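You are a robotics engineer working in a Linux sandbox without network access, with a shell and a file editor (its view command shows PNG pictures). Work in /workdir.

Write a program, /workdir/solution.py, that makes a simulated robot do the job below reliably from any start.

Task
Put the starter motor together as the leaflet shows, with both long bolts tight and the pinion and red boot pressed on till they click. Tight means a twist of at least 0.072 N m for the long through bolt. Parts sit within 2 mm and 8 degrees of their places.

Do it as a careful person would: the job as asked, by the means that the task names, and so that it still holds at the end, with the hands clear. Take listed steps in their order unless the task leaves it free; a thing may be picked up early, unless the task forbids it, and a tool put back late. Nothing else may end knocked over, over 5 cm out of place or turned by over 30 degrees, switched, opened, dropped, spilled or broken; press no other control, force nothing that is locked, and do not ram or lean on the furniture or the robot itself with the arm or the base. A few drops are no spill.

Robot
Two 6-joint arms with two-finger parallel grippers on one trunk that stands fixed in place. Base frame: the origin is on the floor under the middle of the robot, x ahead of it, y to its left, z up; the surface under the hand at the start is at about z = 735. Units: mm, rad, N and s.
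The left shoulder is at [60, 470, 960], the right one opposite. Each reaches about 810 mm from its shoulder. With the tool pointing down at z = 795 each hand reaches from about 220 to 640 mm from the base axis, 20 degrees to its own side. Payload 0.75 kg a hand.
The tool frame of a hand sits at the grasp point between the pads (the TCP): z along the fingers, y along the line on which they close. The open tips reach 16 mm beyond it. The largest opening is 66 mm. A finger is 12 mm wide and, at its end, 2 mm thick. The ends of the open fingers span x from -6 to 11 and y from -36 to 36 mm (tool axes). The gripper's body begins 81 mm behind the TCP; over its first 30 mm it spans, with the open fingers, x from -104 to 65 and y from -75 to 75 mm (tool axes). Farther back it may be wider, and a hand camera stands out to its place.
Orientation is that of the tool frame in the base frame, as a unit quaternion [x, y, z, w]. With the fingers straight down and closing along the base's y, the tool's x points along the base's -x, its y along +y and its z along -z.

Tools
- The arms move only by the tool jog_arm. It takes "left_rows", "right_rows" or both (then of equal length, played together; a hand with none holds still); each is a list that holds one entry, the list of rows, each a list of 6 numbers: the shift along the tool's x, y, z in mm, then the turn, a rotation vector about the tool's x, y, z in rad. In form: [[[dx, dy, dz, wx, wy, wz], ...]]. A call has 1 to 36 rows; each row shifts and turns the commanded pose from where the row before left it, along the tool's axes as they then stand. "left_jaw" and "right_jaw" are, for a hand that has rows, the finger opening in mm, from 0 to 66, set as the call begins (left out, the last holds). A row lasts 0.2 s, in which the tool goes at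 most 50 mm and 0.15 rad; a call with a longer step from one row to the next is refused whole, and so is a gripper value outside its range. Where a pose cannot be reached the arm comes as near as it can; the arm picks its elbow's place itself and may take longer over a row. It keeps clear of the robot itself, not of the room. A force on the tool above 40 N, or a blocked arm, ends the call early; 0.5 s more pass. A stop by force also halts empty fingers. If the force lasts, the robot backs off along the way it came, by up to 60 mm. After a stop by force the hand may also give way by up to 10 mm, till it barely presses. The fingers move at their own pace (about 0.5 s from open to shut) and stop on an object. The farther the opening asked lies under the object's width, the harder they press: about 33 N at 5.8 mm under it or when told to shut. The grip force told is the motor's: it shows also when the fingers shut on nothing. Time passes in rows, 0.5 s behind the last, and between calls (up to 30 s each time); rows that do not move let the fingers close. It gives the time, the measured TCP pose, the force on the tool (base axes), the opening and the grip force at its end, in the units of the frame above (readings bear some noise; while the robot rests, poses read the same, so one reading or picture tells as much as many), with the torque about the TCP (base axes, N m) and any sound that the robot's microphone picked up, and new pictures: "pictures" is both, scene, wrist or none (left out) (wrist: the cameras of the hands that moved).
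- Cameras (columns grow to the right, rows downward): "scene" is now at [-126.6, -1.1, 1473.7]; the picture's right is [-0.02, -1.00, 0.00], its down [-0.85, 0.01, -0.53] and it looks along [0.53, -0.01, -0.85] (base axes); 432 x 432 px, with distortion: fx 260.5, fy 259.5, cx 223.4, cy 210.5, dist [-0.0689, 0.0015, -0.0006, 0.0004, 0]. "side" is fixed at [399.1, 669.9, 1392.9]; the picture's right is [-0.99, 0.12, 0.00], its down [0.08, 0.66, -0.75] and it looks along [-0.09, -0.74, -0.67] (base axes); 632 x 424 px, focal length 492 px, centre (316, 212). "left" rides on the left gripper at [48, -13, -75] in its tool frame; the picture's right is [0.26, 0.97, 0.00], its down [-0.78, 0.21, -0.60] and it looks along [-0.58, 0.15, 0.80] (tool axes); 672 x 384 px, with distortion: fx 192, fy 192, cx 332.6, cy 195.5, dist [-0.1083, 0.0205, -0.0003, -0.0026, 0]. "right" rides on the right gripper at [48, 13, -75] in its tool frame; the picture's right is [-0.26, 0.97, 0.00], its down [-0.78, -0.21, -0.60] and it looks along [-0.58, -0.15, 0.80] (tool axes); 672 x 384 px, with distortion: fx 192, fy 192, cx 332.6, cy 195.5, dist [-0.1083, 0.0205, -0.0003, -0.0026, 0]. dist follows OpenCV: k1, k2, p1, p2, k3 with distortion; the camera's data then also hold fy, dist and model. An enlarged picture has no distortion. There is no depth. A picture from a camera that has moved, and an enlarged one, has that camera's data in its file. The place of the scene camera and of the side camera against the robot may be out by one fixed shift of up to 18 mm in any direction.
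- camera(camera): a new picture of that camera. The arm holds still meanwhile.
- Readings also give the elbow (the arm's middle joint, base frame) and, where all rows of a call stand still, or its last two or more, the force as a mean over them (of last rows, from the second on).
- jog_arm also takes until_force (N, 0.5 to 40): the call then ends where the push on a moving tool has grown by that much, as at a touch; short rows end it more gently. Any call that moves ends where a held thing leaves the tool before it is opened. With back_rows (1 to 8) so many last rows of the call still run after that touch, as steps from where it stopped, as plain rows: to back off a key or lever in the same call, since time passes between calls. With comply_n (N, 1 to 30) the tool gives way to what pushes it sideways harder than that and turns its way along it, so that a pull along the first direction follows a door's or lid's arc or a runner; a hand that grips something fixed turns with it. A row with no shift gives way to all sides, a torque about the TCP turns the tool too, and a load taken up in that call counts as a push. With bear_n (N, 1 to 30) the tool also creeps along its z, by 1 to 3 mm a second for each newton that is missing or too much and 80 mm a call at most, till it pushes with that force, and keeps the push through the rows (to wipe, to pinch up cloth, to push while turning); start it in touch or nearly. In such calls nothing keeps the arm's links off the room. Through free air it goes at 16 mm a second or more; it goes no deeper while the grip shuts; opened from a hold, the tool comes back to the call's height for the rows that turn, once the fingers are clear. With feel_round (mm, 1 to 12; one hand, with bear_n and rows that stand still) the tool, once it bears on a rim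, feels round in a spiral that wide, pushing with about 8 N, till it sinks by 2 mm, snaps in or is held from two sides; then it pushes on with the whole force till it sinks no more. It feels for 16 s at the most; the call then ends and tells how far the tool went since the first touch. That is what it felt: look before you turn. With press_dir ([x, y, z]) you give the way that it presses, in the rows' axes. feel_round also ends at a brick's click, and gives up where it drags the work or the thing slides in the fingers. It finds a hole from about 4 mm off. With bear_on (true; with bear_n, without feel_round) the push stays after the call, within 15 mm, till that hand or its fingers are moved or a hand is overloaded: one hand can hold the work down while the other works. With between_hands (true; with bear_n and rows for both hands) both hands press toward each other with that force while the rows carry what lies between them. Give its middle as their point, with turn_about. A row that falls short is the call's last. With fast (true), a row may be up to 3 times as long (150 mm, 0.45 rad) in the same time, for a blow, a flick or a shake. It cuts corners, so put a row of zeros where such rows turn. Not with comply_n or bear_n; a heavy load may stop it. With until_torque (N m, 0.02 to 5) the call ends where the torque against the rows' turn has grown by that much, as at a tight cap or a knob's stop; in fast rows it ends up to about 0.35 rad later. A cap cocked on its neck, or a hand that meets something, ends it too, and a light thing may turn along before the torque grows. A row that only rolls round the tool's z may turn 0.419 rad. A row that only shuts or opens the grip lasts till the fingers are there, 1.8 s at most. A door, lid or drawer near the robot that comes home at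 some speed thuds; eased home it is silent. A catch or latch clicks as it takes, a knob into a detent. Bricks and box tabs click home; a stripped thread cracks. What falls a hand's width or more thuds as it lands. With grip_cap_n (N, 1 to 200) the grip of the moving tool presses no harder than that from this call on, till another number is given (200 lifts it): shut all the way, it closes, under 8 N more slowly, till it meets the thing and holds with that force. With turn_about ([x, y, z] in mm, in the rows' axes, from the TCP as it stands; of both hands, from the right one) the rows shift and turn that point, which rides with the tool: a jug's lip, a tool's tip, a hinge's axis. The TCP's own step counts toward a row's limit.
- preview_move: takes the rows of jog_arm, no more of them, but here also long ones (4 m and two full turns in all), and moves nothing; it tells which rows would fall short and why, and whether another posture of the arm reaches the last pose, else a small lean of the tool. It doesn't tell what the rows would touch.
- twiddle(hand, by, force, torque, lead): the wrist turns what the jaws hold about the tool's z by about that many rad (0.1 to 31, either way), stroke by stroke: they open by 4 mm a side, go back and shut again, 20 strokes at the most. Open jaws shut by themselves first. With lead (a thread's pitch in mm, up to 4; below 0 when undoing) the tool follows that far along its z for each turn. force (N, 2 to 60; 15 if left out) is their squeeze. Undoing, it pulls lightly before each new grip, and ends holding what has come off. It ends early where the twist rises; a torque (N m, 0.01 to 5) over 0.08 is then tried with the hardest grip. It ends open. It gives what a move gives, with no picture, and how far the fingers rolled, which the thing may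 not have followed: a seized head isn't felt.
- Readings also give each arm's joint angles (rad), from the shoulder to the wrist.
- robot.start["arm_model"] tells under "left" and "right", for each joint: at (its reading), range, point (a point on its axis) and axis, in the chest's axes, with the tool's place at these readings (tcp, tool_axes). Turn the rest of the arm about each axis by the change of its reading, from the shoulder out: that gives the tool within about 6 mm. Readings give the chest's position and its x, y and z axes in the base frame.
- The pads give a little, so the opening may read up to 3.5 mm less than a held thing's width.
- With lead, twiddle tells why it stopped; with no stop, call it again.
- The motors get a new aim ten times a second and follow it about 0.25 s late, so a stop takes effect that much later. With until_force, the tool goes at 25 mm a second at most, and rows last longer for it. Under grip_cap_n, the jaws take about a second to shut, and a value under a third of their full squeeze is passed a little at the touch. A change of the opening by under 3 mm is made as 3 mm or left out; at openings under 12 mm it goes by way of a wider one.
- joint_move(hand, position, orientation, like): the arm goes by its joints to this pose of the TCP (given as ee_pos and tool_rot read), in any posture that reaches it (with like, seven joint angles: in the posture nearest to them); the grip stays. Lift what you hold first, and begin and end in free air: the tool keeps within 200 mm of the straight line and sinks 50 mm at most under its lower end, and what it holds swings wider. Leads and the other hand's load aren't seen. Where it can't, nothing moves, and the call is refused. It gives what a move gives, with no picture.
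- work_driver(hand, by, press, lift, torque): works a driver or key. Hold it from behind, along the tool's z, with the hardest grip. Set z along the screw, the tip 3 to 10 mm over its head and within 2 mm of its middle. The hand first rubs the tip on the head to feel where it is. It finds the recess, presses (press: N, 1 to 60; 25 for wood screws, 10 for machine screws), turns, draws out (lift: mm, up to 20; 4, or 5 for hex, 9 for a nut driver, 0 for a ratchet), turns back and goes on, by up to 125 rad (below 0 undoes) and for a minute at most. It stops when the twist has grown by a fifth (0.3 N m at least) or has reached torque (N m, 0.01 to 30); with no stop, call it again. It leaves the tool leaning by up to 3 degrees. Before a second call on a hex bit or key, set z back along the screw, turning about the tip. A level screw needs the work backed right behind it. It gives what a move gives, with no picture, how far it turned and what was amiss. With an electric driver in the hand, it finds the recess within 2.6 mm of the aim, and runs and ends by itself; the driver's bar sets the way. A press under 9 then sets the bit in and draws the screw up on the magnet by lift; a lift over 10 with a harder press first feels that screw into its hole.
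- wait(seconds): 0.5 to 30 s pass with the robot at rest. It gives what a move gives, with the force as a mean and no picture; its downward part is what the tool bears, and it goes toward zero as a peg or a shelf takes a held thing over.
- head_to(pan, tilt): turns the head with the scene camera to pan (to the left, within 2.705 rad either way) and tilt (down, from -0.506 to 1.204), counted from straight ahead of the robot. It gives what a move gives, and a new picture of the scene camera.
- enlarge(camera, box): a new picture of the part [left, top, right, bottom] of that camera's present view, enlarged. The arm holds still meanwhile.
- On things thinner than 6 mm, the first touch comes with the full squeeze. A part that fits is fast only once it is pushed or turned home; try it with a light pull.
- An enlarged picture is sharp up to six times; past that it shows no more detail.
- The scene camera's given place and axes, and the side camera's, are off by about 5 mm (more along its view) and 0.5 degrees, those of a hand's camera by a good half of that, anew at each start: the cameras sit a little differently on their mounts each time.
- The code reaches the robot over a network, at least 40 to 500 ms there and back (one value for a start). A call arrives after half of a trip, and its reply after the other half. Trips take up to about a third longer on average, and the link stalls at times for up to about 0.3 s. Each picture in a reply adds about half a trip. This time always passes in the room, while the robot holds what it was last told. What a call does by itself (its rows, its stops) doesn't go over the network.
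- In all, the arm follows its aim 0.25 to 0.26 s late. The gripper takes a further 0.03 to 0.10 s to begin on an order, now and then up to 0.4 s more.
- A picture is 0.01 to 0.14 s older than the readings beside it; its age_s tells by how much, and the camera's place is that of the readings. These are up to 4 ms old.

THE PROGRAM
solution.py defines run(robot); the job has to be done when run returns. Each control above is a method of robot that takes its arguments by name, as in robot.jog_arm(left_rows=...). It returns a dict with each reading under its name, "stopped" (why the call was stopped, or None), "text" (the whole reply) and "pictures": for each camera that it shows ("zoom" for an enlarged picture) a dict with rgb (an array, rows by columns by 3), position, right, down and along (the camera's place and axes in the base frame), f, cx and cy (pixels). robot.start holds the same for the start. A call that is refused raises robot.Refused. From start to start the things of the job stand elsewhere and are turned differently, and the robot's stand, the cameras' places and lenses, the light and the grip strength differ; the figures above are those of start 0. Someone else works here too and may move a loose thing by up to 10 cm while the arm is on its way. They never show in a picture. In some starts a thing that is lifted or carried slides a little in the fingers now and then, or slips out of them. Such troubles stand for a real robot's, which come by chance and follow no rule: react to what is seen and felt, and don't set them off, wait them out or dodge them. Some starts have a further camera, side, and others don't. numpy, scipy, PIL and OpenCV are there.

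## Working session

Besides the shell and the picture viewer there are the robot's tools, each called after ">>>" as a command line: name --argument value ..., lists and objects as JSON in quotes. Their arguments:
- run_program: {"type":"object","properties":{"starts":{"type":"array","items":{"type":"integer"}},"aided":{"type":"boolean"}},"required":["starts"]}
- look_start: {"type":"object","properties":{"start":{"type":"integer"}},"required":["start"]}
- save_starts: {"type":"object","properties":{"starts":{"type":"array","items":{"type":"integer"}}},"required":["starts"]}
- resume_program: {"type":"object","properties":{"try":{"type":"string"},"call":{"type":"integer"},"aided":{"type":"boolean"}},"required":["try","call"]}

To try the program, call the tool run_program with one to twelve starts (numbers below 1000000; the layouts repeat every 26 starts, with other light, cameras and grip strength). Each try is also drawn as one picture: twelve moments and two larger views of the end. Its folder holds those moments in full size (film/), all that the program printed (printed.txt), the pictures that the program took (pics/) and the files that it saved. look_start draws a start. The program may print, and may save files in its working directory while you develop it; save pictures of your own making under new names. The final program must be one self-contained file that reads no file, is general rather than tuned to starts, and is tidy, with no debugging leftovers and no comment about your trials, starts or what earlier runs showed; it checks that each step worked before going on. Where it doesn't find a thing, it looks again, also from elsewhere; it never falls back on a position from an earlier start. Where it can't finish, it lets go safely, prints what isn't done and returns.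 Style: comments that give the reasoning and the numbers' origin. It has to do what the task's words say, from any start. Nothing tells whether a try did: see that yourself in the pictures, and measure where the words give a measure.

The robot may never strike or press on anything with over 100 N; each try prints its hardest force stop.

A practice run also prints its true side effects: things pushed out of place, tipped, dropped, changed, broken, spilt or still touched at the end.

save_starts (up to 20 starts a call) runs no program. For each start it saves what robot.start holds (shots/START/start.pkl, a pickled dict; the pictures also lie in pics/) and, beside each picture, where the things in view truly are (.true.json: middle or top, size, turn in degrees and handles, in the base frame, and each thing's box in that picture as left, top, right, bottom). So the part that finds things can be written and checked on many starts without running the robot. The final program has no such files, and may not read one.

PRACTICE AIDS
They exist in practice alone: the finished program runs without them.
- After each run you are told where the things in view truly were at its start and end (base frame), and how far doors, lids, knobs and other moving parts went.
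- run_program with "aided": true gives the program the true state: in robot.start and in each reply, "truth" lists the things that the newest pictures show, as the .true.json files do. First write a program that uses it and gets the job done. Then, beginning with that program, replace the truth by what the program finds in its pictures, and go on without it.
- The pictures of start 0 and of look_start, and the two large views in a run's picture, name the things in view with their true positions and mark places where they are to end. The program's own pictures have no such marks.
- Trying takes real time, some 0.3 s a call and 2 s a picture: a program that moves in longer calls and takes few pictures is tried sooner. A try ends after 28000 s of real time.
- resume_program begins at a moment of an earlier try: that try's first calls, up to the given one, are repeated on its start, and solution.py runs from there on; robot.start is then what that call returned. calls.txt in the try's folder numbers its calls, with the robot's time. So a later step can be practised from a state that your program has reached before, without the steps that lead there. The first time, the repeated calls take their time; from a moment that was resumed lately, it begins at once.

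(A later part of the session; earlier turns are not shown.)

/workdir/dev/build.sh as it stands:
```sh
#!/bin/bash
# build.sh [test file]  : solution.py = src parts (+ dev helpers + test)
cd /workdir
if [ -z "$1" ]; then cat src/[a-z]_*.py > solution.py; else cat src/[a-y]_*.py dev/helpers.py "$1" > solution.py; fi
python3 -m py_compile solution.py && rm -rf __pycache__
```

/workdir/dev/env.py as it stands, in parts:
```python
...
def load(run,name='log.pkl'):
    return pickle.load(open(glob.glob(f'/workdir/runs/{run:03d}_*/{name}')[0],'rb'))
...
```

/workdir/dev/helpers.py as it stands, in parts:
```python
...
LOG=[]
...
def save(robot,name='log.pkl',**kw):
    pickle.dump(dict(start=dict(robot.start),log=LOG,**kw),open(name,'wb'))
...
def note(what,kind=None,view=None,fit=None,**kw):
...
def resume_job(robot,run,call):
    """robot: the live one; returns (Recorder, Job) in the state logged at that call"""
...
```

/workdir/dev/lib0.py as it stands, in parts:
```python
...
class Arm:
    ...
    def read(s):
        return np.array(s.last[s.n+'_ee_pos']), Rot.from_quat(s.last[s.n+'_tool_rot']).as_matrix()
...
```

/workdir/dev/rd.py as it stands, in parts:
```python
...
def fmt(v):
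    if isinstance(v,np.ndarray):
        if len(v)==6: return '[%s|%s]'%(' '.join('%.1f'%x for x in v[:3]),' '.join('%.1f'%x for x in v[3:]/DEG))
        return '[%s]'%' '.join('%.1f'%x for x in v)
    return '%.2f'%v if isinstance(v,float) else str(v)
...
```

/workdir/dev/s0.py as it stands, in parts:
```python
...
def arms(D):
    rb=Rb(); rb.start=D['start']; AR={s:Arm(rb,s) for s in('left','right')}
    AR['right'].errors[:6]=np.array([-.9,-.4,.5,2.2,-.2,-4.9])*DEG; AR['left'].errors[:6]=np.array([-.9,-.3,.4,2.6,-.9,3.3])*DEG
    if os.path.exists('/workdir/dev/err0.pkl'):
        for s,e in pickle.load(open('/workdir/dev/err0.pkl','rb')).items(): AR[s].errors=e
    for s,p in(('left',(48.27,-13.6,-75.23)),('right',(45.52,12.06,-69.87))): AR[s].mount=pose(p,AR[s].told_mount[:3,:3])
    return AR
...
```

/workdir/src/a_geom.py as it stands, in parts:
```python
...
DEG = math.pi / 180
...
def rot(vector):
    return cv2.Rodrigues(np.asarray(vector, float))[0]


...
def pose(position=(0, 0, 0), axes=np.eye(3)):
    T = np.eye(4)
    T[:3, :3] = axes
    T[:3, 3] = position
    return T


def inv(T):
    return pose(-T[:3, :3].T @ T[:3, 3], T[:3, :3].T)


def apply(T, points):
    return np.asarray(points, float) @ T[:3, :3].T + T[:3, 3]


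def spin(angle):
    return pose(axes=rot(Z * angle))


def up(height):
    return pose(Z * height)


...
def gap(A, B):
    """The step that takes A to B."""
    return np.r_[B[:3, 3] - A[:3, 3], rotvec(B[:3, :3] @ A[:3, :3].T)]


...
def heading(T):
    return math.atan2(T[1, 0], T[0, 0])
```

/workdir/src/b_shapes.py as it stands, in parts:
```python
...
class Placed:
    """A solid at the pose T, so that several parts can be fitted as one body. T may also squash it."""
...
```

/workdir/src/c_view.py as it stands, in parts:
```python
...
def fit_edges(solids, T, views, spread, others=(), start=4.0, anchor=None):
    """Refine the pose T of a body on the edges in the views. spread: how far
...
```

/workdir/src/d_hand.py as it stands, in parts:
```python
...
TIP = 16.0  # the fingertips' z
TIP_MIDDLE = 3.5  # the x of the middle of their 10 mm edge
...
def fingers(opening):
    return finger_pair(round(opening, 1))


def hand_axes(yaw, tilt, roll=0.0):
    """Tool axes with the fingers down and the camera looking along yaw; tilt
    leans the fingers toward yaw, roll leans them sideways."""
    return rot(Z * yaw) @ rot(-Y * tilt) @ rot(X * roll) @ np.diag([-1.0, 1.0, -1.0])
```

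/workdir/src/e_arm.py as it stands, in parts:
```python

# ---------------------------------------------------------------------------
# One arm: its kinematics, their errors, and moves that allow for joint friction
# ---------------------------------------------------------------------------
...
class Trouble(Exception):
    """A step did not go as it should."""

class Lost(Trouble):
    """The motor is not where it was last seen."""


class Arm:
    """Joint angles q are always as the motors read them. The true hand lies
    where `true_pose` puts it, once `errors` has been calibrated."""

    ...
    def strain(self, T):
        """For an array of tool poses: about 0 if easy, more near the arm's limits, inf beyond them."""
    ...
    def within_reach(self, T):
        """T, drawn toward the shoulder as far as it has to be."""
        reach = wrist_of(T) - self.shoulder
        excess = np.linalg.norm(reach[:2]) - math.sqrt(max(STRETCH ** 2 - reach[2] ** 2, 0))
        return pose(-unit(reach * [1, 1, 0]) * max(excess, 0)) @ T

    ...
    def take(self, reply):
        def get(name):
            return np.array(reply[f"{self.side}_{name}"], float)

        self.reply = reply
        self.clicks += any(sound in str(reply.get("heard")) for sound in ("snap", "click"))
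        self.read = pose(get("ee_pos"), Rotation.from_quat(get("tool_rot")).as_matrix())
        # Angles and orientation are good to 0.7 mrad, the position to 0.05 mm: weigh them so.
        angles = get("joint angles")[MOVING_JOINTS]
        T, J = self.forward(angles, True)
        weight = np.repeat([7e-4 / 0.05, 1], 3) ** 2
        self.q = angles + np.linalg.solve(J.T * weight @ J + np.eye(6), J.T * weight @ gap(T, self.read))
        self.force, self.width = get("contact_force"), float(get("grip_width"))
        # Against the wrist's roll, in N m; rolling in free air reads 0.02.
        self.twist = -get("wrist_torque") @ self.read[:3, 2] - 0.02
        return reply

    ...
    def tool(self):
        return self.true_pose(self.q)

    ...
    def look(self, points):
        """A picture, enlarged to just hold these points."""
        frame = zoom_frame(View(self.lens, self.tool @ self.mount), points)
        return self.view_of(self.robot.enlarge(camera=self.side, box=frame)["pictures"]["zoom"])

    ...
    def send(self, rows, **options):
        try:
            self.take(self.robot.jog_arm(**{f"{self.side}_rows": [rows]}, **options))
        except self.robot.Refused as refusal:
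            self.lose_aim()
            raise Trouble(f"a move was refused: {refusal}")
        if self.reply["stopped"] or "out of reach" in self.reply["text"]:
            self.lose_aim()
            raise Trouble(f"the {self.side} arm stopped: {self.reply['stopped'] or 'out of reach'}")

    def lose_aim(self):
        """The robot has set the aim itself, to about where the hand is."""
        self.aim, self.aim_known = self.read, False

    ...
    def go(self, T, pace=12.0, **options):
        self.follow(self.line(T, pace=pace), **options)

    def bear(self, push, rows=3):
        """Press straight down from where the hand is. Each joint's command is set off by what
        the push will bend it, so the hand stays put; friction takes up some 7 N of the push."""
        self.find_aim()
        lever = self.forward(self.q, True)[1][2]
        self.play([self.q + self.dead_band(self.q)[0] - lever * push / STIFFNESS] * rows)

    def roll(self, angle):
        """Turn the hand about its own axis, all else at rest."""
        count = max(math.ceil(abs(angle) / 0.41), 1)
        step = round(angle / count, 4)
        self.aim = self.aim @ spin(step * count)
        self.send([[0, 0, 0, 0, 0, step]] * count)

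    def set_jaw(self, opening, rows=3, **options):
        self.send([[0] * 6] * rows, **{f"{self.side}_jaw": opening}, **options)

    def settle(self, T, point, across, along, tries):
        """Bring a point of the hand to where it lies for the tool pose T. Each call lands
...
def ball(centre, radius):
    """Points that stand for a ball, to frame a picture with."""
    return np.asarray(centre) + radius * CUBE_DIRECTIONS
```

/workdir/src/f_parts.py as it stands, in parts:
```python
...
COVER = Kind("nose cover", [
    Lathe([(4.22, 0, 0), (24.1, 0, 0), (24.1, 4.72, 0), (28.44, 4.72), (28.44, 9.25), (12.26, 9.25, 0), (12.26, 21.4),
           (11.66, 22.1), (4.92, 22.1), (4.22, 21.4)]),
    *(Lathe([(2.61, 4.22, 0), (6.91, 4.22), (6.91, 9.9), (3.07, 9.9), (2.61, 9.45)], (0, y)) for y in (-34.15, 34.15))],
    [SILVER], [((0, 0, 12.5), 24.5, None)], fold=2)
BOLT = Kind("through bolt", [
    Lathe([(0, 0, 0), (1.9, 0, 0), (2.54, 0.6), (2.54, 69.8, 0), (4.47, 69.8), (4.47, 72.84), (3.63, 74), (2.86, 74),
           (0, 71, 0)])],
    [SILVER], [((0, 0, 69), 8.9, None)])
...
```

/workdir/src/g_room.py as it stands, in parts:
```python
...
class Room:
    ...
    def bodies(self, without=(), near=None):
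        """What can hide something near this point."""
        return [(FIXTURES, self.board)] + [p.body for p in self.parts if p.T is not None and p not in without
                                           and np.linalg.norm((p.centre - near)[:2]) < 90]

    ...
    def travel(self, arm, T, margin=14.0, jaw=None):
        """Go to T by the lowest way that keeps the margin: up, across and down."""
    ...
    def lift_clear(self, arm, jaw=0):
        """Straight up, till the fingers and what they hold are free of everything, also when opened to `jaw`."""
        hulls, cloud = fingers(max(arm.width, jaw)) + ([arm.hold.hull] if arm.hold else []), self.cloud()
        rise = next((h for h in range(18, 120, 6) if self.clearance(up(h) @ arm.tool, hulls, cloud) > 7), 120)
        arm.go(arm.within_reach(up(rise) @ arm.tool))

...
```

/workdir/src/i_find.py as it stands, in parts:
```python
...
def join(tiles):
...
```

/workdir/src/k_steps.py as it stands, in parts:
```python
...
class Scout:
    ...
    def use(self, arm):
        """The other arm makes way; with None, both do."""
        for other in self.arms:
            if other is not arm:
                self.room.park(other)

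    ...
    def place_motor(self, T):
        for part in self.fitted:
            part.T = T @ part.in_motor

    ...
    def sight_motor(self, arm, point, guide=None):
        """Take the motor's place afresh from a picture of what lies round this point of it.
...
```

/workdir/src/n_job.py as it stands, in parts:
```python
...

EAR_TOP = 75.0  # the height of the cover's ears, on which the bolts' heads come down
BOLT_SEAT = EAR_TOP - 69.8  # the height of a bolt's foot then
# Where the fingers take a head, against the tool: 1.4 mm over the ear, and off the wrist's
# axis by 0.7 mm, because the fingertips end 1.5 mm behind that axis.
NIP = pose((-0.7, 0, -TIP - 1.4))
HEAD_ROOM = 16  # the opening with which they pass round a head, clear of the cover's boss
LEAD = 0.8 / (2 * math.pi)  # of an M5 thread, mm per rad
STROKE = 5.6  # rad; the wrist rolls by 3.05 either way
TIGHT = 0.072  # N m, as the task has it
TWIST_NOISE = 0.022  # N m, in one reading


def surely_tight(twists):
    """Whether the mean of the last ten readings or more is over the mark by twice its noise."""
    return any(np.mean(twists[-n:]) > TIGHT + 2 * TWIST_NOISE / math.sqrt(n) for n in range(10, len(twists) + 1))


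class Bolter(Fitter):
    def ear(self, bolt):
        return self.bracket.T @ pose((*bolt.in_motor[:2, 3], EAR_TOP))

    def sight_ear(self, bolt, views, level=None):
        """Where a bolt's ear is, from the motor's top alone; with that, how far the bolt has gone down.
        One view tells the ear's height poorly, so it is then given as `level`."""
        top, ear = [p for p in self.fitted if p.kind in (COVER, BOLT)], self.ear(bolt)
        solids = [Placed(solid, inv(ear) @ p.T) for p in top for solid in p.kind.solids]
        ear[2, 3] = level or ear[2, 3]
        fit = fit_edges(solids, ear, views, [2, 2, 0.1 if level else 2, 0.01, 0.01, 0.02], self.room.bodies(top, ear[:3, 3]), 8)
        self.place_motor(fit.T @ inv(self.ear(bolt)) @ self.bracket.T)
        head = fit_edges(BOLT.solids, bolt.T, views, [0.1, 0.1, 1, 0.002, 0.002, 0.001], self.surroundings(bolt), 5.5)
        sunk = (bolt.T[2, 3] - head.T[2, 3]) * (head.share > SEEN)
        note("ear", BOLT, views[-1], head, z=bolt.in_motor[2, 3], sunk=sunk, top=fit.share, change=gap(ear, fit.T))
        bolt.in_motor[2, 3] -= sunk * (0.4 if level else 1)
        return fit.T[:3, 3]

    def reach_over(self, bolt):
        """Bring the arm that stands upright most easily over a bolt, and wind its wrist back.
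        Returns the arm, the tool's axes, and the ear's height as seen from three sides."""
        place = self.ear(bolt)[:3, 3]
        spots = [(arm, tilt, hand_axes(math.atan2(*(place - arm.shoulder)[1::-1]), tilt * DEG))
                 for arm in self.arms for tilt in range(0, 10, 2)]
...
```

```bash
cd /workdir; cp -r src bak/src_5; python3 - <<'EOF'
import re
s=open('src/e_arm.py').read()
s=s.replace('''class Lost(Trouble):
    """The motor is not where it was last seen."""
''','''class Lost(Trouble):
    """The motor is not where it was last seen."""


class Stopped(Trouble):
    """The robot ended a move early."""
''')
s=s.replace('''        # Against the wrist's roll, in N m; rolling in free air reads 0.02.
        self.twist = -get("wrist_torque") @ self.read[:3, 2] - 0.02
''','')
s=s.replace('''            raise Trouble(f"the {self.side} arm stopped:''','''            raise Stopped(f"the {self.side} arm stopped:''')
s=s.replace('''    def roll(self, angle):
        """Turn the hand about its own axis, all else at rest."""
        count = max(math.ceil(abs(angle) / 0.41), 1)
        step = round(angle / count, 4)
        self.aim = self.aim @ spin(step * count)
        self.send([[0, 0, 0, 0, 0, step]] * count)
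''','''    def roll(self, angle, pace=0.41, **options):
        """Turn the hand about its own axis, all else at rest."""
        count = max(math.ceil(abs(angle) / pace), 1)
        step = round(angle / count, 4)
        self.aim = self.aim @ spin(step * count)
        self.send([[0, 0, 0, 0, 0, step]] * count, **options)
''')
open('src/e_arm.py','w').write(s)

s=open('src/n_job.py').read()
a=s.index('EAR_TOP = 75.0'); b=s.index('# ---------------------------------------------------------------------------\n# The whole job')
new='''EAR_TOP = 75.0  # the height of the cover's ears, on which the bolts' heads come down
BOLT_SEAT = EAR_TOP - 69.8  # the height of a bolt's foot then
HEAD_ROOM = 16  # the opening with which the fingers pass round a head, clear of the cover's boss
LEAD = 0.8 / (2 * math.pi)  # of an M5 thread, mm per rad
WOUND_BACK = -2.8  # rad; the wrist rolls by 3.05 either way
HOLD_DOWN = 14  # N; without it the motor turns along with the bolt
SEATED = 0.04  # N m; a bolt that runs free stays under half of this
# Twists that prove a bolt tight (N m). The task asks for 0.072; the rest allows for the sideways
# force on the head. The fingers slip at about 0.11, so a weak grip has to make do with less.
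PROOFS = (0.10, 0.10, 0.095, 0.09, 0.085, 0.08)


class Stroke(NamedTuple):
    off_axis: float  # how far from the wrist's axis the head is held
    height: float  # of the fingertips over the ear
    least_width: float  # a grip that reads less has only the head's chamfer
    angle: float
    pace: float  # rad a row


# The fingertips end 1.5 mm behind the wrist's axis. Held near that axis a head can be spun
# a long way, but only the middle of the fingertips twists it hard.
SPIN, WRING = Stroke(1.2, 1.4, 6.5, -2 * WOUND_BACK, 0.3), Stroke(TIP_MIDDLE, 0.8, 7.4, 0.8, 0.025)


class Bolter(Fitter):
    def ear(self, bolt):
        return self.bracket.T @ pose((*bolt.in_motor[:2, 3], EAR_TOP))

    def sight_ear(self, bolt, views, level=None):
        """Where a bolt's ear is, from the motor's top alone. One view tells
        its height poorly, so that is then given as `level`."""
        top, ear = [p for p in self.fitted if p.kind in (COVER, BOLT)], self.ear(bolt)
        solids = [Placed(solid, inv(ear) @ p.T) for p in top for solid in p.kind.solids]
        ear[2, 3] = level or ear[2, 3]
        fit = fit_edges(solids, ear, views, [2, 2, 0.1 if level else 2, 0.01, 0.01, 0.02], self.room.bodies(top, ear[:3, 3]), 8)
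        self.place_motor(fit.T @ inv(self.ear(bolt)) @ self.bracket.T)
        note("ear", BOLT, views[-1], z=bolt.in_motor[2, 3], top=fit.share, change=gap(ear, fit.T))
        return fit.T[:3, 3]

    def reach_over(self, bolt):
        """Bring the arm that stands upright most easily over a bolt, and wind its wrist back.
        Returns the arm, the tool's axes, and the ear's height as seen from three sides."""
        place = self.ear(bolt)[:3, 3]
        spots = [(arm, tilt, hand_axes(math.atan2(*(place - arm.shoulder)[1::-1]), tilt * DEG))
                 for arm in self.arms for tilt in range(0, 10, 2)]
        arm, _, axes = min(spots, key=lambda s: min(s[0].strain(pose(place, s[2]) @ up(-TIP)), 1e3) + 10 * s[1])
        self.use(arm)
        self.room.travel(arm, arm.within_reach(up(36) @ pose(place, axes) @ up(-TIP)), jaw=HEAD_ROOM)
        self.sight_motor(arm, place)
        arm.go(arm.within_reach(up(15) @ pose(self.ear(bolt)[:3, 3], axes) @ up(-TIP)))
        views = []
        for angle in (1.4, -0.7, WOUND_BACK):
            arm.roll(angle - arm.rolled)
            views.append(arm.look(ball(self.ear(bolt)[:3, 3], 36)))
        return arm, axes @ rot(Z * WOUND_BACK), self.sight_ear(bolt, views)[2]

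    def take_head(self, arm, bolt, axes, level, stroke):
        height = stroke.height
        for _ in range(5):
            view = self.sight_motor(arm, self.ear(bolt)[:3, 3])
            T = pose(self.sight_ear(bolt, [view], level), axes) @ pose((-stroke.off_axis, 0, -TIP - height))
            arm.settle(T, Z * TIP, across=0.6, along=0.45, tries=14)
            arm.set_jaw(0, rows=1, grip_cap_n=200)
            note("nip", BOLT, miss=apply(inv(T), apply(arm.tool, Z * TIP)) - Z * TIP, width=arm.width, h=height)
            if stroke.least_width < arm.width < 9.5:
                return
            # A wider grip is on the ear.
            height += 0.6 if arm.width > 9.5 else -0.4
            arm.set_jaw(HEAD_ROOM, rows=1)
            arm.go(up(3) @ T)
        raise Trouble("the fingers miss the bolt's head")

    def turn(self, arm, bolt, axes, level, stroke, twist):
        """One stroke with a fresh grip; returns whether the bolt held against this twist."""
        self.take_head(arm, bolt, axes, level, stroke)
        arm.bear(HOLD_DOWN)
        held, start = False, arm.rolled
        try:
            arm.roll(stroke.angle, stroke.pace, until_torque=twist)
        except Stopped as stop:
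            # A head that resists may also twist itself out of the fingers.
            held = "torque" in str(stop) or stroke is SPIN
            note("stop", BOLT, why=str(stop))
        bolt.in_motor[2, 3] = max(bolt.in_motor[2, 3] - (arm.rolled - start) * LEAD, BOLT_SEAT)
        note("stroke", BOLT, twist=twist, held=held, turned=arm.rolled - start, F=arm.force, width=arm.width)
        arm.bear(0)
        arm.set_jaw(HEAD_ROOM, rows=1)
        arm.roll(WOUND_BACK - arm.rolled)
        return held

    def turn_bolt(self, bolt, till_tight):
        """Run a bolt down to its seat, some seven strokes. If so asked, go on till it holds twice running."""
        arm, axes, level = self.reach_over(bolt)
        turn = functools.partial(self.turn, arm, bolt, axes, level)
        for proof in PROOFS:
            if not any(turn(SPIN, SEATED) for _ in range(11)):
                break
            if not till_tight or (turn(WRING, proof) and turn(WRING, proof)):
                return self.room.lift_clear(arm)
        raise Trouble("a bolt does not get tight")


'''
s=s[:a]+new+s[b:]
open('src/n_job.py','w').write(s)
EOF
grep -n "def up" -A3 src/a_geom.py
cat > dev/x1.py <<'EOF'
def run(robot):
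    robot,job=resume_job(robot,'047_start27',665)
    try:
        arm=job.arms[1]; bolts=[p for p in job.fitted if p.kind is BOLT]
        arm.bear(0); arm.set_jaw(16,rows=1); job.room.lift_clear(arm)
        def theta(arm,bolt):
            r=robot._r.camera(camera=arm.side); tr=r['truth']; tr=tr['things'] if isinstance(tr,dict) else tr
            b=min((t for t in tr if 'bolt' in t['name']),key=lambda t:np.linalg.norm(np.array(t['centre'])-bolt.centre)); m=[t for t in tr if 'cover' in t['name']][0]
            return 'th%.0f z%.0f m%.0f,%.0f,%.0f'%((m['yaw']-b['yaw'])%360,b['centre'][2],*m['centre'][:2],m['yaw'])
        old=job.turn
        def turn(arm,bolt,axes,level,stroke,twist):
            k=len(LOG); h=old(arm,bolt,axes,level,stroke,twist); N=[e for e in LOG[k:] if e['tag']=='note']
            print('S' if stroke is SPIN else 'W',twist,h,' '.join('w%.1f'%e['width'] if e['what']=='nip' else 'd%.2f F%.0f'%(e['turned'],e['F'][2]) if e['what']=='stroke' else 'LOST' if e['what']=='stop' and 'torque' not in e['why'] else '' for e in N).replace('  ',' '),theta(arm,bolt),robot.n)
            return h
        job.turn=turn
        def undo(bolt,n):
            arm,axes,level=job.reach_over(bolt); print('level',level-job.bracket.T[2,3],theta(arm,bolt))
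            for stroke,a in [(WRING,.8)]*2+[(SPIN,4.5)]*n:
                arm.roll(WOUND_BACK+a-arm.rolled); job.take_head(arm,bolt,axes@rot(Z*a),level,stroke); arm.bear(14); arm.roll(-a,stroke.pace); arm.bear(0); arm.set_jaw(16,rows=1)
            print('undone',theta(arm,bolt)); job.room.lift_clear(arm); bolt.in_motor[2,3]=BOLT_SEAT+n*.57
        undo(bolts[1],2)
        job.turn_bolt(bolts[1],True); print('other')
        job.turn_bolt(bolts[0],True)
        for b in bolts[::-1]:
            arm,axes,level=job.reach_over(b); print('more')
            for t in (.11,.12,.14,.2): turn(arm,b,axes,level,WRING,t)
            job.room.lift_clear(arm)
    except Exception as e: print(traceback.format_exc()[-700:])
    save(robot)
EOF
dev/build.sh dev/x1.py
```

```text
52:def up(height):
53-    return pose(Z * height)
54-
55-
```

>>> resume_program --try "047_start27" --call 665 --aided true

```text
start 27: the program ran to its end; ended at 2094 s after 577 calls; force stops 0; side effects: none; picture: runs/051_start27/film.png
truly, at the start (base frame, mm): starter end bracket middle [362.0, -130.0, 756.0], turned -90.0 degrees; ball bearing middle [305.0, -30.0, 756.0], turned -90.0 degrees; brown brush holder middle [305.0, 45.0, 758.0], turned -90.0 degrees; carbon brush middle [440.0, -104.0, 751.0], turned 103.0 degrees; carbon brush middle [348.0, 59.0, 751.0], turned -168.0 degrees; starter armature middle [453.0, 163.0, 795.0], turned 9.0 degrees; red seal ring middle [305.0, 125.0, 754.0], turned -90.0 degrees; black magnet housing middle [434.0, 62.0, 773.0], turned 50.0 degrees; brass shim middle [305.0, -225.0, 754.0], turned -90.0 degrees; starter nose cover middle [334.0, -319.0, 756.0], turned 142.0 degrees; long through bolt middle [435.0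, -335.0, 782.0], turned -90.0 degrees; long through bolt middle [435.0, -385.0, 782.0], turned -90.0 degrees; steel pinion middle [414.0, -205.0, 751.0], turned -99.0 degrees; red terminal boot middle [454.0, -285.0, 752.0], turned 146.0 degrees; starter parts board middle [335.0, -130.0, 765.0], turned -90.0 degrees; green cross screwdriver middle [230.0, -280.0, 760.0], turned -90.0 degrees
truly, at the end (base frame, mm): starter end bracket middle [386.0, -148.0, 756.0], turned -136.0 degrees; starter armature middle [384.0, -147.0, 798.0], turned -104.0 degrees; red seal ring middle [384.0, -146.0, 757.0], turned 28.0 degrees; black magnet housing middle [384.0, -146.0, 787.0], turned 49.0 degrees; starter nose cover middle [384.0, -146.0, 822.0], turned 44.0 degrees; long through bolt middle [409.0, -123.0, 788.0], turned -122.0 degrees; long through bolt middle [360.0, -170.0, 788.0], turned -154.0 degrees; steel pinion middle [414.0, -208.0, 751.0], turned -97.0 degrees; red terminal boot middle [452.0, -285.0, 753.0], turned 137.0 degrees; starter parts board middle [335.0, -131.0, 765.0], turned -90.0 degrees; green cross screwdriver middle [229.0, -281.0, 760.0], turned -90.0 degrees; starter leaflet middle [643.0, -96.0, 868.0], turned -97.0 degrees; orange work shirt middle [539.0, 395.0, 781.0], its own corners (two of the hem, then the upper outer ends) [[499.0, 435.0, 737.0], [433.0, 361.0, 737.0], [555.0, 335.0, 736.0], [463.0, 502.0, 736.0]], the middle of its top edge [540.0, 397.0, 737.0], 12% lying open
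level 74.57003712706398 th143 z788 m374,-141,72
undone th267 z789 m376,-138,71
S 0.04 True  w7.9 d4.66 F2 th170 z788 m376,-138,69 751
W 0.1 False  w7.8 d0.79 F10 th215 z788 m376,-138,69 760
S 0.04 True  w7.8 d4.97 F2 th129 z788 m376,-138,69 771
W 0.1 False  w7.9 d0.79 F12 th144 z788 m376,-138,68 783
S 0.04 True  w7.4 d0.06 F-0 th137 z788 m376,-138,69 795
W 0.095 False  w7.7 d0.79 F11 th150 z788 m376,-138,69 804
S 0.04 True  w7.4 d0.09 F-0 th141 z788 m376,-138,69 816
W 0.09 False  w7.7 d0.79 F14 th150 z788 m376,-138,69 826
S 0.04 True  w7.4 d0.06 F-0 th138 z788 m375,-138,69 840
W 0.085 False  w7.8 d0.79 F9 th146 z788 m376,-138,68 849
S 0.04 True  w7.4 d0.06 F0 th134 z788 m376,-138,68 861
W 0.08 True  w7.7 d0.28 F2 th144 z788 m376,-139,68 873
W 0.08 True  w7.8 d0.29 F2 th157 z788 m376,-139,68 885
other
S 0.04 True  w7.8 d0.62 F1 th152 z788 m376,-139,69 907
W 0.1 True  w7.8 d0.63 F4 th181 z788 m376,-140,68 916
W 0.1 False  w7.9 d0.79 F8 th183 z788 m378,-142,62 925
S 0.04 True  w7.7 d0.06 F2 th180 z788 m379,-142,62 935
W 0.1 False  w7.4  w7.7 d0.79 F12 th183 z788 m380,-144,59 954
S 0.04 True  w7.4 d0.03 F4 th183 z788 m380,-144,59 964
W 0.095 False  w7.7 d0.79 F8 th185 z788 m381,-144,57 973
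S 0.04 True  w7.4 d0.05 F2 th185 z788 m381,-144,57 986
W 0.09 False  w7.7 d0.79 F9 th187 z788 m382,-145,54 996
S 0.04 True  w7.3 d0.12 F3 th188 z788 m382,-145,54 1006
W 0.085 False  w7.4  w7.7 d0.79 F10 th190 z788 m382,-146,52 1026
S 0.04 True  w7.4 d0.17 F2 th190 z788 m382,-146,52 1039
W 0.08 True  w7.8 d0.10 F2 th191 z788 m382,-146,52 1055
W 0.08 True  w7.4  w7.8 d0.09 F2 th191 z788 m382,-145,51 1077
more
W 0.11 False  w7.4  w7.9 d0.79 F9 th159 z788 m382,-145,51 1107
W 0.12 False  w7.9 d0.79 F8 th163 z788 m382,-145,52 1116
W 0.14 False  w7.4  w7.9 d0.79 F10 th165 z788 m382,-145,52 1140
W 0.2 False  w7.9 d0.78 F10 th167 z788 m382,-144,53 1150
more
W 0.11 False  w7.8 d0.78 F10 th194 z788 m383,-146,48 1173
W 0.12 False  w7.7 d0.78 F8 th196 z788 m384,-146,45 1183
W 0.14 False  w7.6 d0.78 F11 th197 z788 m384,-146,44 1192
W 0.2 False  w7.7 d0.78 F9 th198 z788 m384,-146,44 1204
```

```bash
cd /workdir; cat > dev/x1.py <<'EOF'
def run(robot):
    robot,job=resume_job(robot,'047_start27',665)
    try:
        arm=job.arms[1]; bolts=[p for p in job.fitted if p.kind is BOLT]; bolt=bolts[1]
        arm.bear(0); arm.set_jaw(16,rows=1); job.room.lift_clear(arm)
        def theta():
            r=robot._r.camera(camera=arm.side); tr=r['truth']; tr=tr['things'] if isinstance(tr,dict) else tr
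            b=min((t for t in tr if 'bolt' in t['name']),key=lambda t:np.linalg.norm(np.array(t['centre'])-bolt.centre)); m=[t for t in tr if 'cover' in t['name']][0]
            return (m['yaw']-b['yaw'])%360,m['yaw']
        arm,axes,level=job.reach_over(bolt)
        def grip(x,h,roll,push):
            arm.roll(roll-arm.rolled); job.take_head(arm,bolt,axes@rot(Z*(roll-WOUND_BACK)),level,WRING._replace(off_axis=x,height=h,least_width=7)); arm.bear(push)
        def about(x,a,pace=.025):
            if x: arm.roll(a,pace,turn_about=[x,0,0]); arm.lose_aim()
            else: arm.roll(a,pace)
        def tw(): return round(-100*np.array(arm.reply[arm.side+'_wrist_torque'])@arm.read[:3,2])
        def release(): arm.bear(0); arm.set_jaw(16,rows=1)
        for name,x,h,roll,push,ta,pace in (('a',3.5,.8,-2.8,14,0,.025),('b',3.5,.8,-2.8,14,3.5,.025),('c',3.5,.8,-2,14,3.5,.025),('d',3.5,.8,-2,7,3.5,.025),('e',3.5,.8,-.4,7,3.5,.025),('f',3.5,.8,-.4,14,0,.025),('g',3.5,.8,1.2,10,3.5,.1),('h',3.5,.8,-.4,0,3.5,.025)):
            t=theta()[0]
            for k in range(2):
                if t>146:
                    grip(3.5,.8,-.2,10); about(3.5,-(t-138)*DEG); release(); arm.go(up(5)@arm.tool); t=theta()[0]
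            grip(x,h,roll,push); o='%s w%.1f %.0f:'%(name,arm.width,t); m0=theta()[1]
            for k in range(3):
                about(ta,.3,pace); o+=' %.0f/t%d/F%s/z%.1f'%(theta()[0],tw(),','.join('%.0f'%v for v in arm.force@arm.read[:3,:3]),arm.tool[2,3]-level-TIP)
            release(); o+=' rel %.0f'%theta()[0]; arm.roll(-.9); t,m=theta(); o+=' back %.0f m%+.0f'%(t,m-m0); arm.go(up(5)@arm.tool); print(o)
    except Exception as e: print(traceback.format_exc()[-700:])
    save(robot)
EOF
dev/build.sh dev/x1.py
```

```text
(no output)
```

>>> resume_program --try "047_start27" --call 665 --aided true

```text
start 27: the program ran to its end; ended at 1497 s after 290 calls; force stops 0; side effects: none; picture: runs/052_start27/film.png
truly, at the start (base frame, mm): starter end bracket middle [362.0, -130.0, 756.0], turned -90.0 degrees; ball bearing middle [305.0, -30.0, 756.0], turned -90.0 degrees; brown brush holder middle [305.0, 45.0, 758.0], turned -90.0 degrees; carbon brush middle [440.0, -104.0, 751.0], turned 103.0 degrees; carbon brush middle [348.0, 59.0, 751.0], turned -168.0 degrees; starter armature middle [453.0, 163.0, 795.0], turned 9.0 degrees; red seal ring middle [305.0, 125.0, 754.0], turned -90.0 degrees; black magnet housing middle [434.0, 62.0, 773.0], turned 50.0 degrees; brass shim middle [305.0, -225.0, 754.0], turned -90.0 degrees; starter nose cover middle [334.0, -319.0, 756.0], turned 142.0 degrees; long through bolt middle [435.0, -335.0, 782.0], turned -90.0 degrees; long through bolt middle [435.0, -385.0, 782.0], turned -90.0 degrees; steel pinion middle [414.0, -205.0, 751.0], turned -99.0 degrees; red terminal boot middle [454.0, -285.0, 752.0], turned 146.0 degrees; starter parts board middle [335.0, -130.0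, 765.0], turned -90.0 degrees; green cross screwdriver middle [230.0, -280.0, 760.0], turned -90.0 degrees
truly, at the end (base frame, mm): starter end bracket middle [378.0, -142.0, 756.0], turned -128.0 degrees; starter armature middle [376.0, -140.0, 798.0], turned -95.0 degrees; red seal ring middle [377.0, -140.0, 757.0], turned 36.0 degrees; black magnet housing middle [377.0, -140.0, 787.0], turned 57.0 degrees; brass shim middle [376.0, -140.0, 813.0], turned -111.0 degrees; starter nose cover middle [376.0, -141.0, 822.0], turned 53.0 degrees; long through bolt middle [398.0, -114.0, 788.0], turned -98.0 degrees; long through bolt middle [356.0, -167.0, 788.0], turned -70.0 degrees; steel pinion middle [414.0, -205.0, 751.0], turned -99.0 degrees; red terminal boot middle [453.0, -284.0, 753.0], turned 137.0 degrees; starter parts board middle [335.0, -130.0, 765.0], turned -90.0 degrees; starter leaflet middle [643.0, -96.0, 868.0], turned -97.0 degrees; green cross screwdriver middle [230.0, -280.0, 760.0], turned -90.0 degrees; orange work shirt middle [539.0, 395.0, 781.0], its own corners (two of the hem, then the upper outer ends) [[499.0, 435.0, 737.0], [433.0, 361.0, 737.0], [555.0, 335.0, 736.0], [463.0, 502.0, 736.0]], the middle of its top edge [540.0, 397.0, 737.0], 12% lying open
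a w7.7 143: 158/t11/F-2,1,-8/z1.0 167/t11/F-1,2,-8/z1.0 170/t11/F1,1,-14/z0.9 rel 170 back 170 m+1
b w7.7 140: 143/t5/F-2,3,-10/z1.0 145/t11/F-0,3,-11/z1.0 148/t6/F0,6,-12/z1.2 rel 148 back 148 m+0
c w7.3 141: 152/t11/F-0,5,-9/z2.2 153/t5/F1,6,-10/z2.1 156/t10/F2,3,-13/z1.9 rel 156 back 156 m-1
d w7.7 144: 148/t7/F-1,1,-3/z1.0 157/t10/F-0,2,-2/z1.0 162/t6/F2,6,-2/z1.0 rel 162 back 162 m+1
e w7.7 143: 146/t8/F0,1,-4/z1.0 148/t8/F-3,-0,-6/z0.9 149/t9/F1,-1,-2/z1.1 rel 149 back 149 m+0
f w7.7 143: 156/t6/F3,-2,-8/z1.3 164/t8/F-1,-2,-10/z1.1 167/t5/F-1,-2,-12/z1.1 rel 167 back 167 m+0
g w7.7 139: 142/t10/F-0,-2,-8/z0.9 150/t9/F-0,2,-12/z0.9 155/t6/F-0,2,-12/z0.8 rel 155 back 155 m-2
h w7.7 143: 146/t6/F-1,-0,0/z1.6 149/t9/F-1,-0,0/z1.6 151/t5/F-1,-1,1/z2.0 rel 151 back 151 m-4
```

```bash
cd /workdir; cat > /tmp/q.py <<'EOF'
exec(open('/workdir/dev/rd.py').read().split("if __name__")[0])
d=pickle.load(open('/workdir/runs/052_start27/log.pkl','rb'))
m=None; o=''
for e in d['log']:
    if e['tag']=='note' and e['what']=='motor': m=heading(e['T'])/DEG
    if e['tag']=='note' and e['what']=='nip': print(o); o='%d m%.0f nip%s:'%(e['n'],m,fmt(e['miss']))
    elif e['tag']=='call' and o and e['reply']['right_grip_width']<10: o+=' [r%.0f w%.1f g%.0f]'%(e['reply']['right_joint angles'][6]/DEG,e['reply']['right_grip_width'],e['reply']['right_grip_force'])
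print(o)
M=d['start']['arm_model']['right']; p=np.array(M['point'][6]); a=np.array(M['axis'][6]); t=np.array(M['tcp']); v=t-p; print('tcp off axis',v-a*(v@a),M['tool_axes'])
EOF
python3 /tmp/q.py
```

```text
685 m-18 nip[-0.0 -0.3 -0.2]: [r-160 w7.7 g33] [r-144 w7.7 g33] [r-127 w7.9 g33] [r-110 w7.8 g33] [r-110 w7.8 g34] [r-12 w7.7 g33]
700 m-17 nip[-0.1 0.5 -0.5]: [r-12 w7.7 g33] [r-43 w7.8 g33] [r-43 w7.8 g33] [r-43 w7.8 g33] [r-12 w7.9 g33]
713 m-18 nip[-0.6 0.2 -0.2]: [r-12 w7.9 g33] [r-21 w7.9 g33] [r-21 w7.9 g33] [r-21 w7.9 g33] [r-161 w7.7 g33]
726 m-19 nip[0.4 -0.2 -0.3]: [r-161 w7.7 g32] [r-144 w7.8 g33] [r-127 w7.7 g33] [r-110 w7.8 g33] [r-110 w7.8 g32] [r-110 w7.8 g33] [r-12 w7.9 g33]
741 m-20 nip[-0.1 0.0 -0.3]: [r-12 w7.9 g33] [r-22 w7.7 g33] [r-22 w7.7 g33] [r-22 w7.7 g33] [r-115 w7.4 g33]
760 m-21 nip[0.1 0.2 -0.6]: [r-115 w7.3 g33] [r-99 w7.4 g33] [r-81 w7.4 g33] [r-64 w7.3 g33] [r-64 w7.3 g33] [r-64 w7.3 g33] [r-12 w7.7 g34]
773 m-23 nip[-0.6 -0.2 -0.1]: [r-12 w7.7 g33] [r-30 w7.7 g33] [r-30 w7.7 g32] [r-30 w7.7 g33] [r-115 w7.7 g33]
784 m-24 nip[-0.5 0.1 -0.1]: [r-116 w7.7 g34] [r-99 w7.9 g34] [r-82 w7.8 g33] [r-65 w7.7 g34] [r-65 w7.7 g33] [r-65 w7.7 g33] [r-12 w7.7 g33]
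798 m-24 nip[0.1 0.6 0.0]: [r-13 w7.7 g33] [r-36 w7.8 g34] [r-36 w7.8 g34] [r-36 w7.8 g33] [r-24 w7.7 g33]
808 m-25 nip[-0.2 -0.3 -0.1]: [r-24 w7.7 g33] [r-8 w7.9 g33] [r10 w7.7 g33] [r27 w7.8 g33] [r27 w7.8 g33] [r27 w7.8 g33] [r-12 w7.7 g33]
824 m-27 nip[-0.3 0.7 -0.5]: [r-12 w7.7 g33] [r-23 w7.7 g33] [r-23 w7.7 g33] [r-23 w7.7 g33] [r-24 w7.7 g33]
834 m-27 nip[0.4 0.1 -0.4]: [r-24 w7.7 g33] [r-8 w7.7 g33] [r10 w7.9 g33] [r27 w7.8 g33] [r27 w7.8 g33] [r-13 w7.8 g33]
846 m-28 nip[0.1 -0.1 -0.2]: [r-13 w7.8 g33] [r-41 w7.8 g33] [r-41 w7.8 g34] [r-41 w7.8 g32] [r67 w7.7 g33]
856 m-29 nip[-0.1 0.1 -0.3]: [r67 w7.7 g32] [r84 w7.9 g33] [r101 w7.8 g32] [r118 w7.7 g33] [r118 w7.7 g33] [r118 w7.7 g33] [r-13 w7.7 g33]
871 m-31 nip[-0.0 -0.2 0.0]: [r-13 w7.7 g33] [r-29 w7.6 g33] [r-29 w7.6 g33] [r-29 w7.6 g32] [r-25 w7.7 g33]
882 m-32 nip[0.1 0.4 -0.4]: [r-25 w7.7 g33] [r-8 w7.7 g33] [r8 w7.9 g33] [r26 w7.4 g33] [r26 w7.4 g33] [r26 w7.4 g32]
tcp off axis [0.09 0.03 0.01] [[-1.0, -0.0004, 0.0075], [-0.0004, 1.0, -0.0035], [-0.0075, -0.0035, -1.0]]
```

```bash
cd /workdir; cat > /tmp/q.py <<'EOF'
import glob,pickle,numpy as np
seen={}
for f in sorted(glob.glob('/workdir/runs/0[2-4]*/log.pkl'))[::-1]:
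    s=f.split('start')[1].split('/')[0]
    if s in seen: continue
    try: d=pickle.load(open(f,'rb'))
    except Exception: continue
    g=[max(e['reply'].get('left_grip_force',0),e['reply'].get('right_grip_force',0)) for e in d.get('log',[]) if isinstance(e,dict) and e.get('tag')=='call']
    g=[x for x in g if x>20]
    if g: seen[s]=round(float(np.percentile(g,70)),1)
print(seen)
EOF
timeout 100 python3 - <<'EOF'
exec(open('/workdir/dev/rd.py').read().split("if __name__")[0])
exec(open('/tmp/q.py').read())
EOF
cat > dev/x1.py <<'EOF'
def run(robot):
    robot,job=resume_job(robot,'047_start27',665)
    try:
        arm=job.arms[1]; bolts=[p for p in job.fitted if p.kind is BOLT]; bolt=bolts[1]
        arm.bear(0); arm.set_jaw(16,rows=1); job.room.lift_clear(arm)
        def theta():
            r=robot._r.camera(camera=arm.side); tr=r['truth']; tr=tr['things'] if isinstance(tr,dict) else tr
            b=min((t for t in tr if 'bolt' in t['name']),key=lambda t:np.linalg.norm(np.array(t['centre'])-bolt.centre)); m=[t for t in tr if 'cover' in t['name']][0]
            return (m['yaw']-b['yaw'])%360
        arm,axes,level=job.reach_over(bolt)
        def grip(x,h,roll,push):
            arm.roll(roll-arm.rolled); job.take_head(arm,bolt,axes@rot(Z*(roll-WOUND_BACK)),level,WRING._replace(off_axis=x,height=h,least_width=7)); arm.bear(push)
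        def release(): arm.bear(0); arm.set_jaw(16,rows=1)
        def reset(to):
            t=theta()
            for k in range(2):
                if t>to+7:
                    grip(3.5,.8,-.2,10); arm.roll(-(t-to)*DEG,.05); release(); arm.go(up(5)@arm.tool); t=theta()
            return t
        def until(a,pace,thr):
            r=arm.rolled
            try: arm.roll(a,pace,until_torque=thr); f='-'
            except Stopped as s: f='F' if 'torque' in str(s) else 'L'
            return '%s%s d%.0f th%.0f'%(thr,f,(arm.rolled-r)/DEG,theta())
        for x in (1.5,):
            o='cal x%.1f %.0f:'%(x,reset(95))
            for thr in (.02,.03,.04,.05,.06,.07,.08):
                grip(x,.8,-2.8,10); o+=' | '+until(.6,.018,thr); release()
            print(o)
        for name,x,push,pace,a in (('x3.5',3.5,14,.025,.8),('x3.5 fast',3.5,14,.15,.8),('x5.5',5.5,14,.05,.6),('x2',2,14,.05,.8),('x3.5 p22',3.5,22,.05,.8)):
            o='%s %.0f:'%(name,reset(138))
            for k in range(3):
                grip(x,.8,-2.8,push); arm.roll(a,pace); o+=' %.0f'%theta(); release()
            grip(3.5,.8,-2.8,push); o+=' proof '+until(.2,.02,.08); release(); arm.go(up(5)@arm.tool); print(o,'m%.0f'%(heading(job.bracket.T)/DEG))
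    except Exception as e: print(traceback.format_exc()[-700:])
    save(robot)
EOF
dev/build.sh dev/x1.py
```

```text
{'27': 33.0, '39': 33.1, '32': 33.2, '29': 23.1, '26': 33.2, '16': 28.2, '2': 24.4, '4': 33.1, '0': 33.1}
```

>>> resume_program --try "047_start27" --call 665 --aided true

```text
start 27: the program ran to its end; ended at 1815 s after 450 calls; force stops 0; side effects: none; picture: runs/053_start27/film.png
truly, at the start (base frame, mm): starter end bracket middle [362.0, -130.0, 756.0], turned -90.0 degrees; ball bearing middle [305.0, -30.0, 756.0], turned -90.0 degrees; brown brush holder middle [305.0, 45.0, 758.0], turned -90.0 degrees; carbon brush middle [440.0, -104.0, 751.0], turned 103.0 degrees; carbon brush middle [348.0, 59.0, 751.0], turned -168.0 degrees; starter armature middle [453.0, 163.0, 795.0], turned 9.0 degrees; red seal ring middle [305.0, 125.0, 754.0], turned -90.0 degrees; black magnet housing middle [434.0, 62.0, 773.0], turned 50.0 degrees; brass shim middle [305.0, -225.0, 754.0], turned -90.0 degrees; starter nose cover middle [334.0, -319.0, 756.0], turned 142.0 degrees; long through bolt middle [435.0, -335.0, 782.0], turned -90.0 degrees; long through bolt middle [435.0, -385.0, 782.0], turned -90.0 degrees; steel pinion middle [414.0, -205.0, 751.0], turned -99.0 degrees; red terminal boot middle [454.0, -285.0, 752.0], turned 146.0 degrees; starter parts board middle [335.0, -130.0, 765.0], turned -90.0 degrees; green cross screwdriver middle [230.0, -280.0, 760.0], turned -90.0 degrees
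truly, at the end (base frame, mm): starter end bracket middle [379.0, -147.0, 756.0], turned -117.0 degrees; red seal ring middle [377.0, -146.0, 757.0], turned 47.0 degrees; black magnet housing middle [377.0, -147.0, 787.0], turned 68.0 degrees; starter nose cover middle [376.0, -147.0, 822.0], turned 63.0 degrees; long through bolt middle [393.0, -116.0, 788.0], turned -118.0 degrees; steel pinion middle [414.0, -205.0, 751.0], turned -100.0 degrees; red terminal boot middle [453.0, -284.0, 753.0], turned 137.0 degrees; starter parts board middle [335.0, -130.0, 765.0], turned -90.0 degrees; green cross screwdriver middle [230.0, -280.0, 760.0], turned -90.0 degrees; starter leaflet middle [643.0, -96.0, 868.0], turned -97.0 degrees; orange work shirt middle [539.0, 395.0, 781.0], its own corners (two of the hem, then the upper outer ends) [[499.0, 435.0, 737.0], [433.0, 361.0, 737.0], [555.0, 335.0, 736.0], [463.0, 502.0, 736.0]], the middle of its top edge [540.0, 397.0, 737.0], 12% lying open
cal x1.5 95: | 0.02F d28 th123 | 0.03F d7 th128 | 0.04F d7 th134 | 0.05F d32 th143 | 0.06- d34 th159 | 0.07F d18 th162 | 0.08F d24 th167
x3.5 151: 164 169 170 proof 0.08- d11 th172 m-20
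x3.5 fast 144: 169 170 175 proof 0.08- d11 th175 m-22
x5.5 140: 146 167 171 proof 0.08- d11 th172 m-24
x2 143: 152 174 177 proof 0.08- d11 th177 m-25
x3.5 p22 138: 151 175 179 proof 0.08- d11 th181 m-27
```

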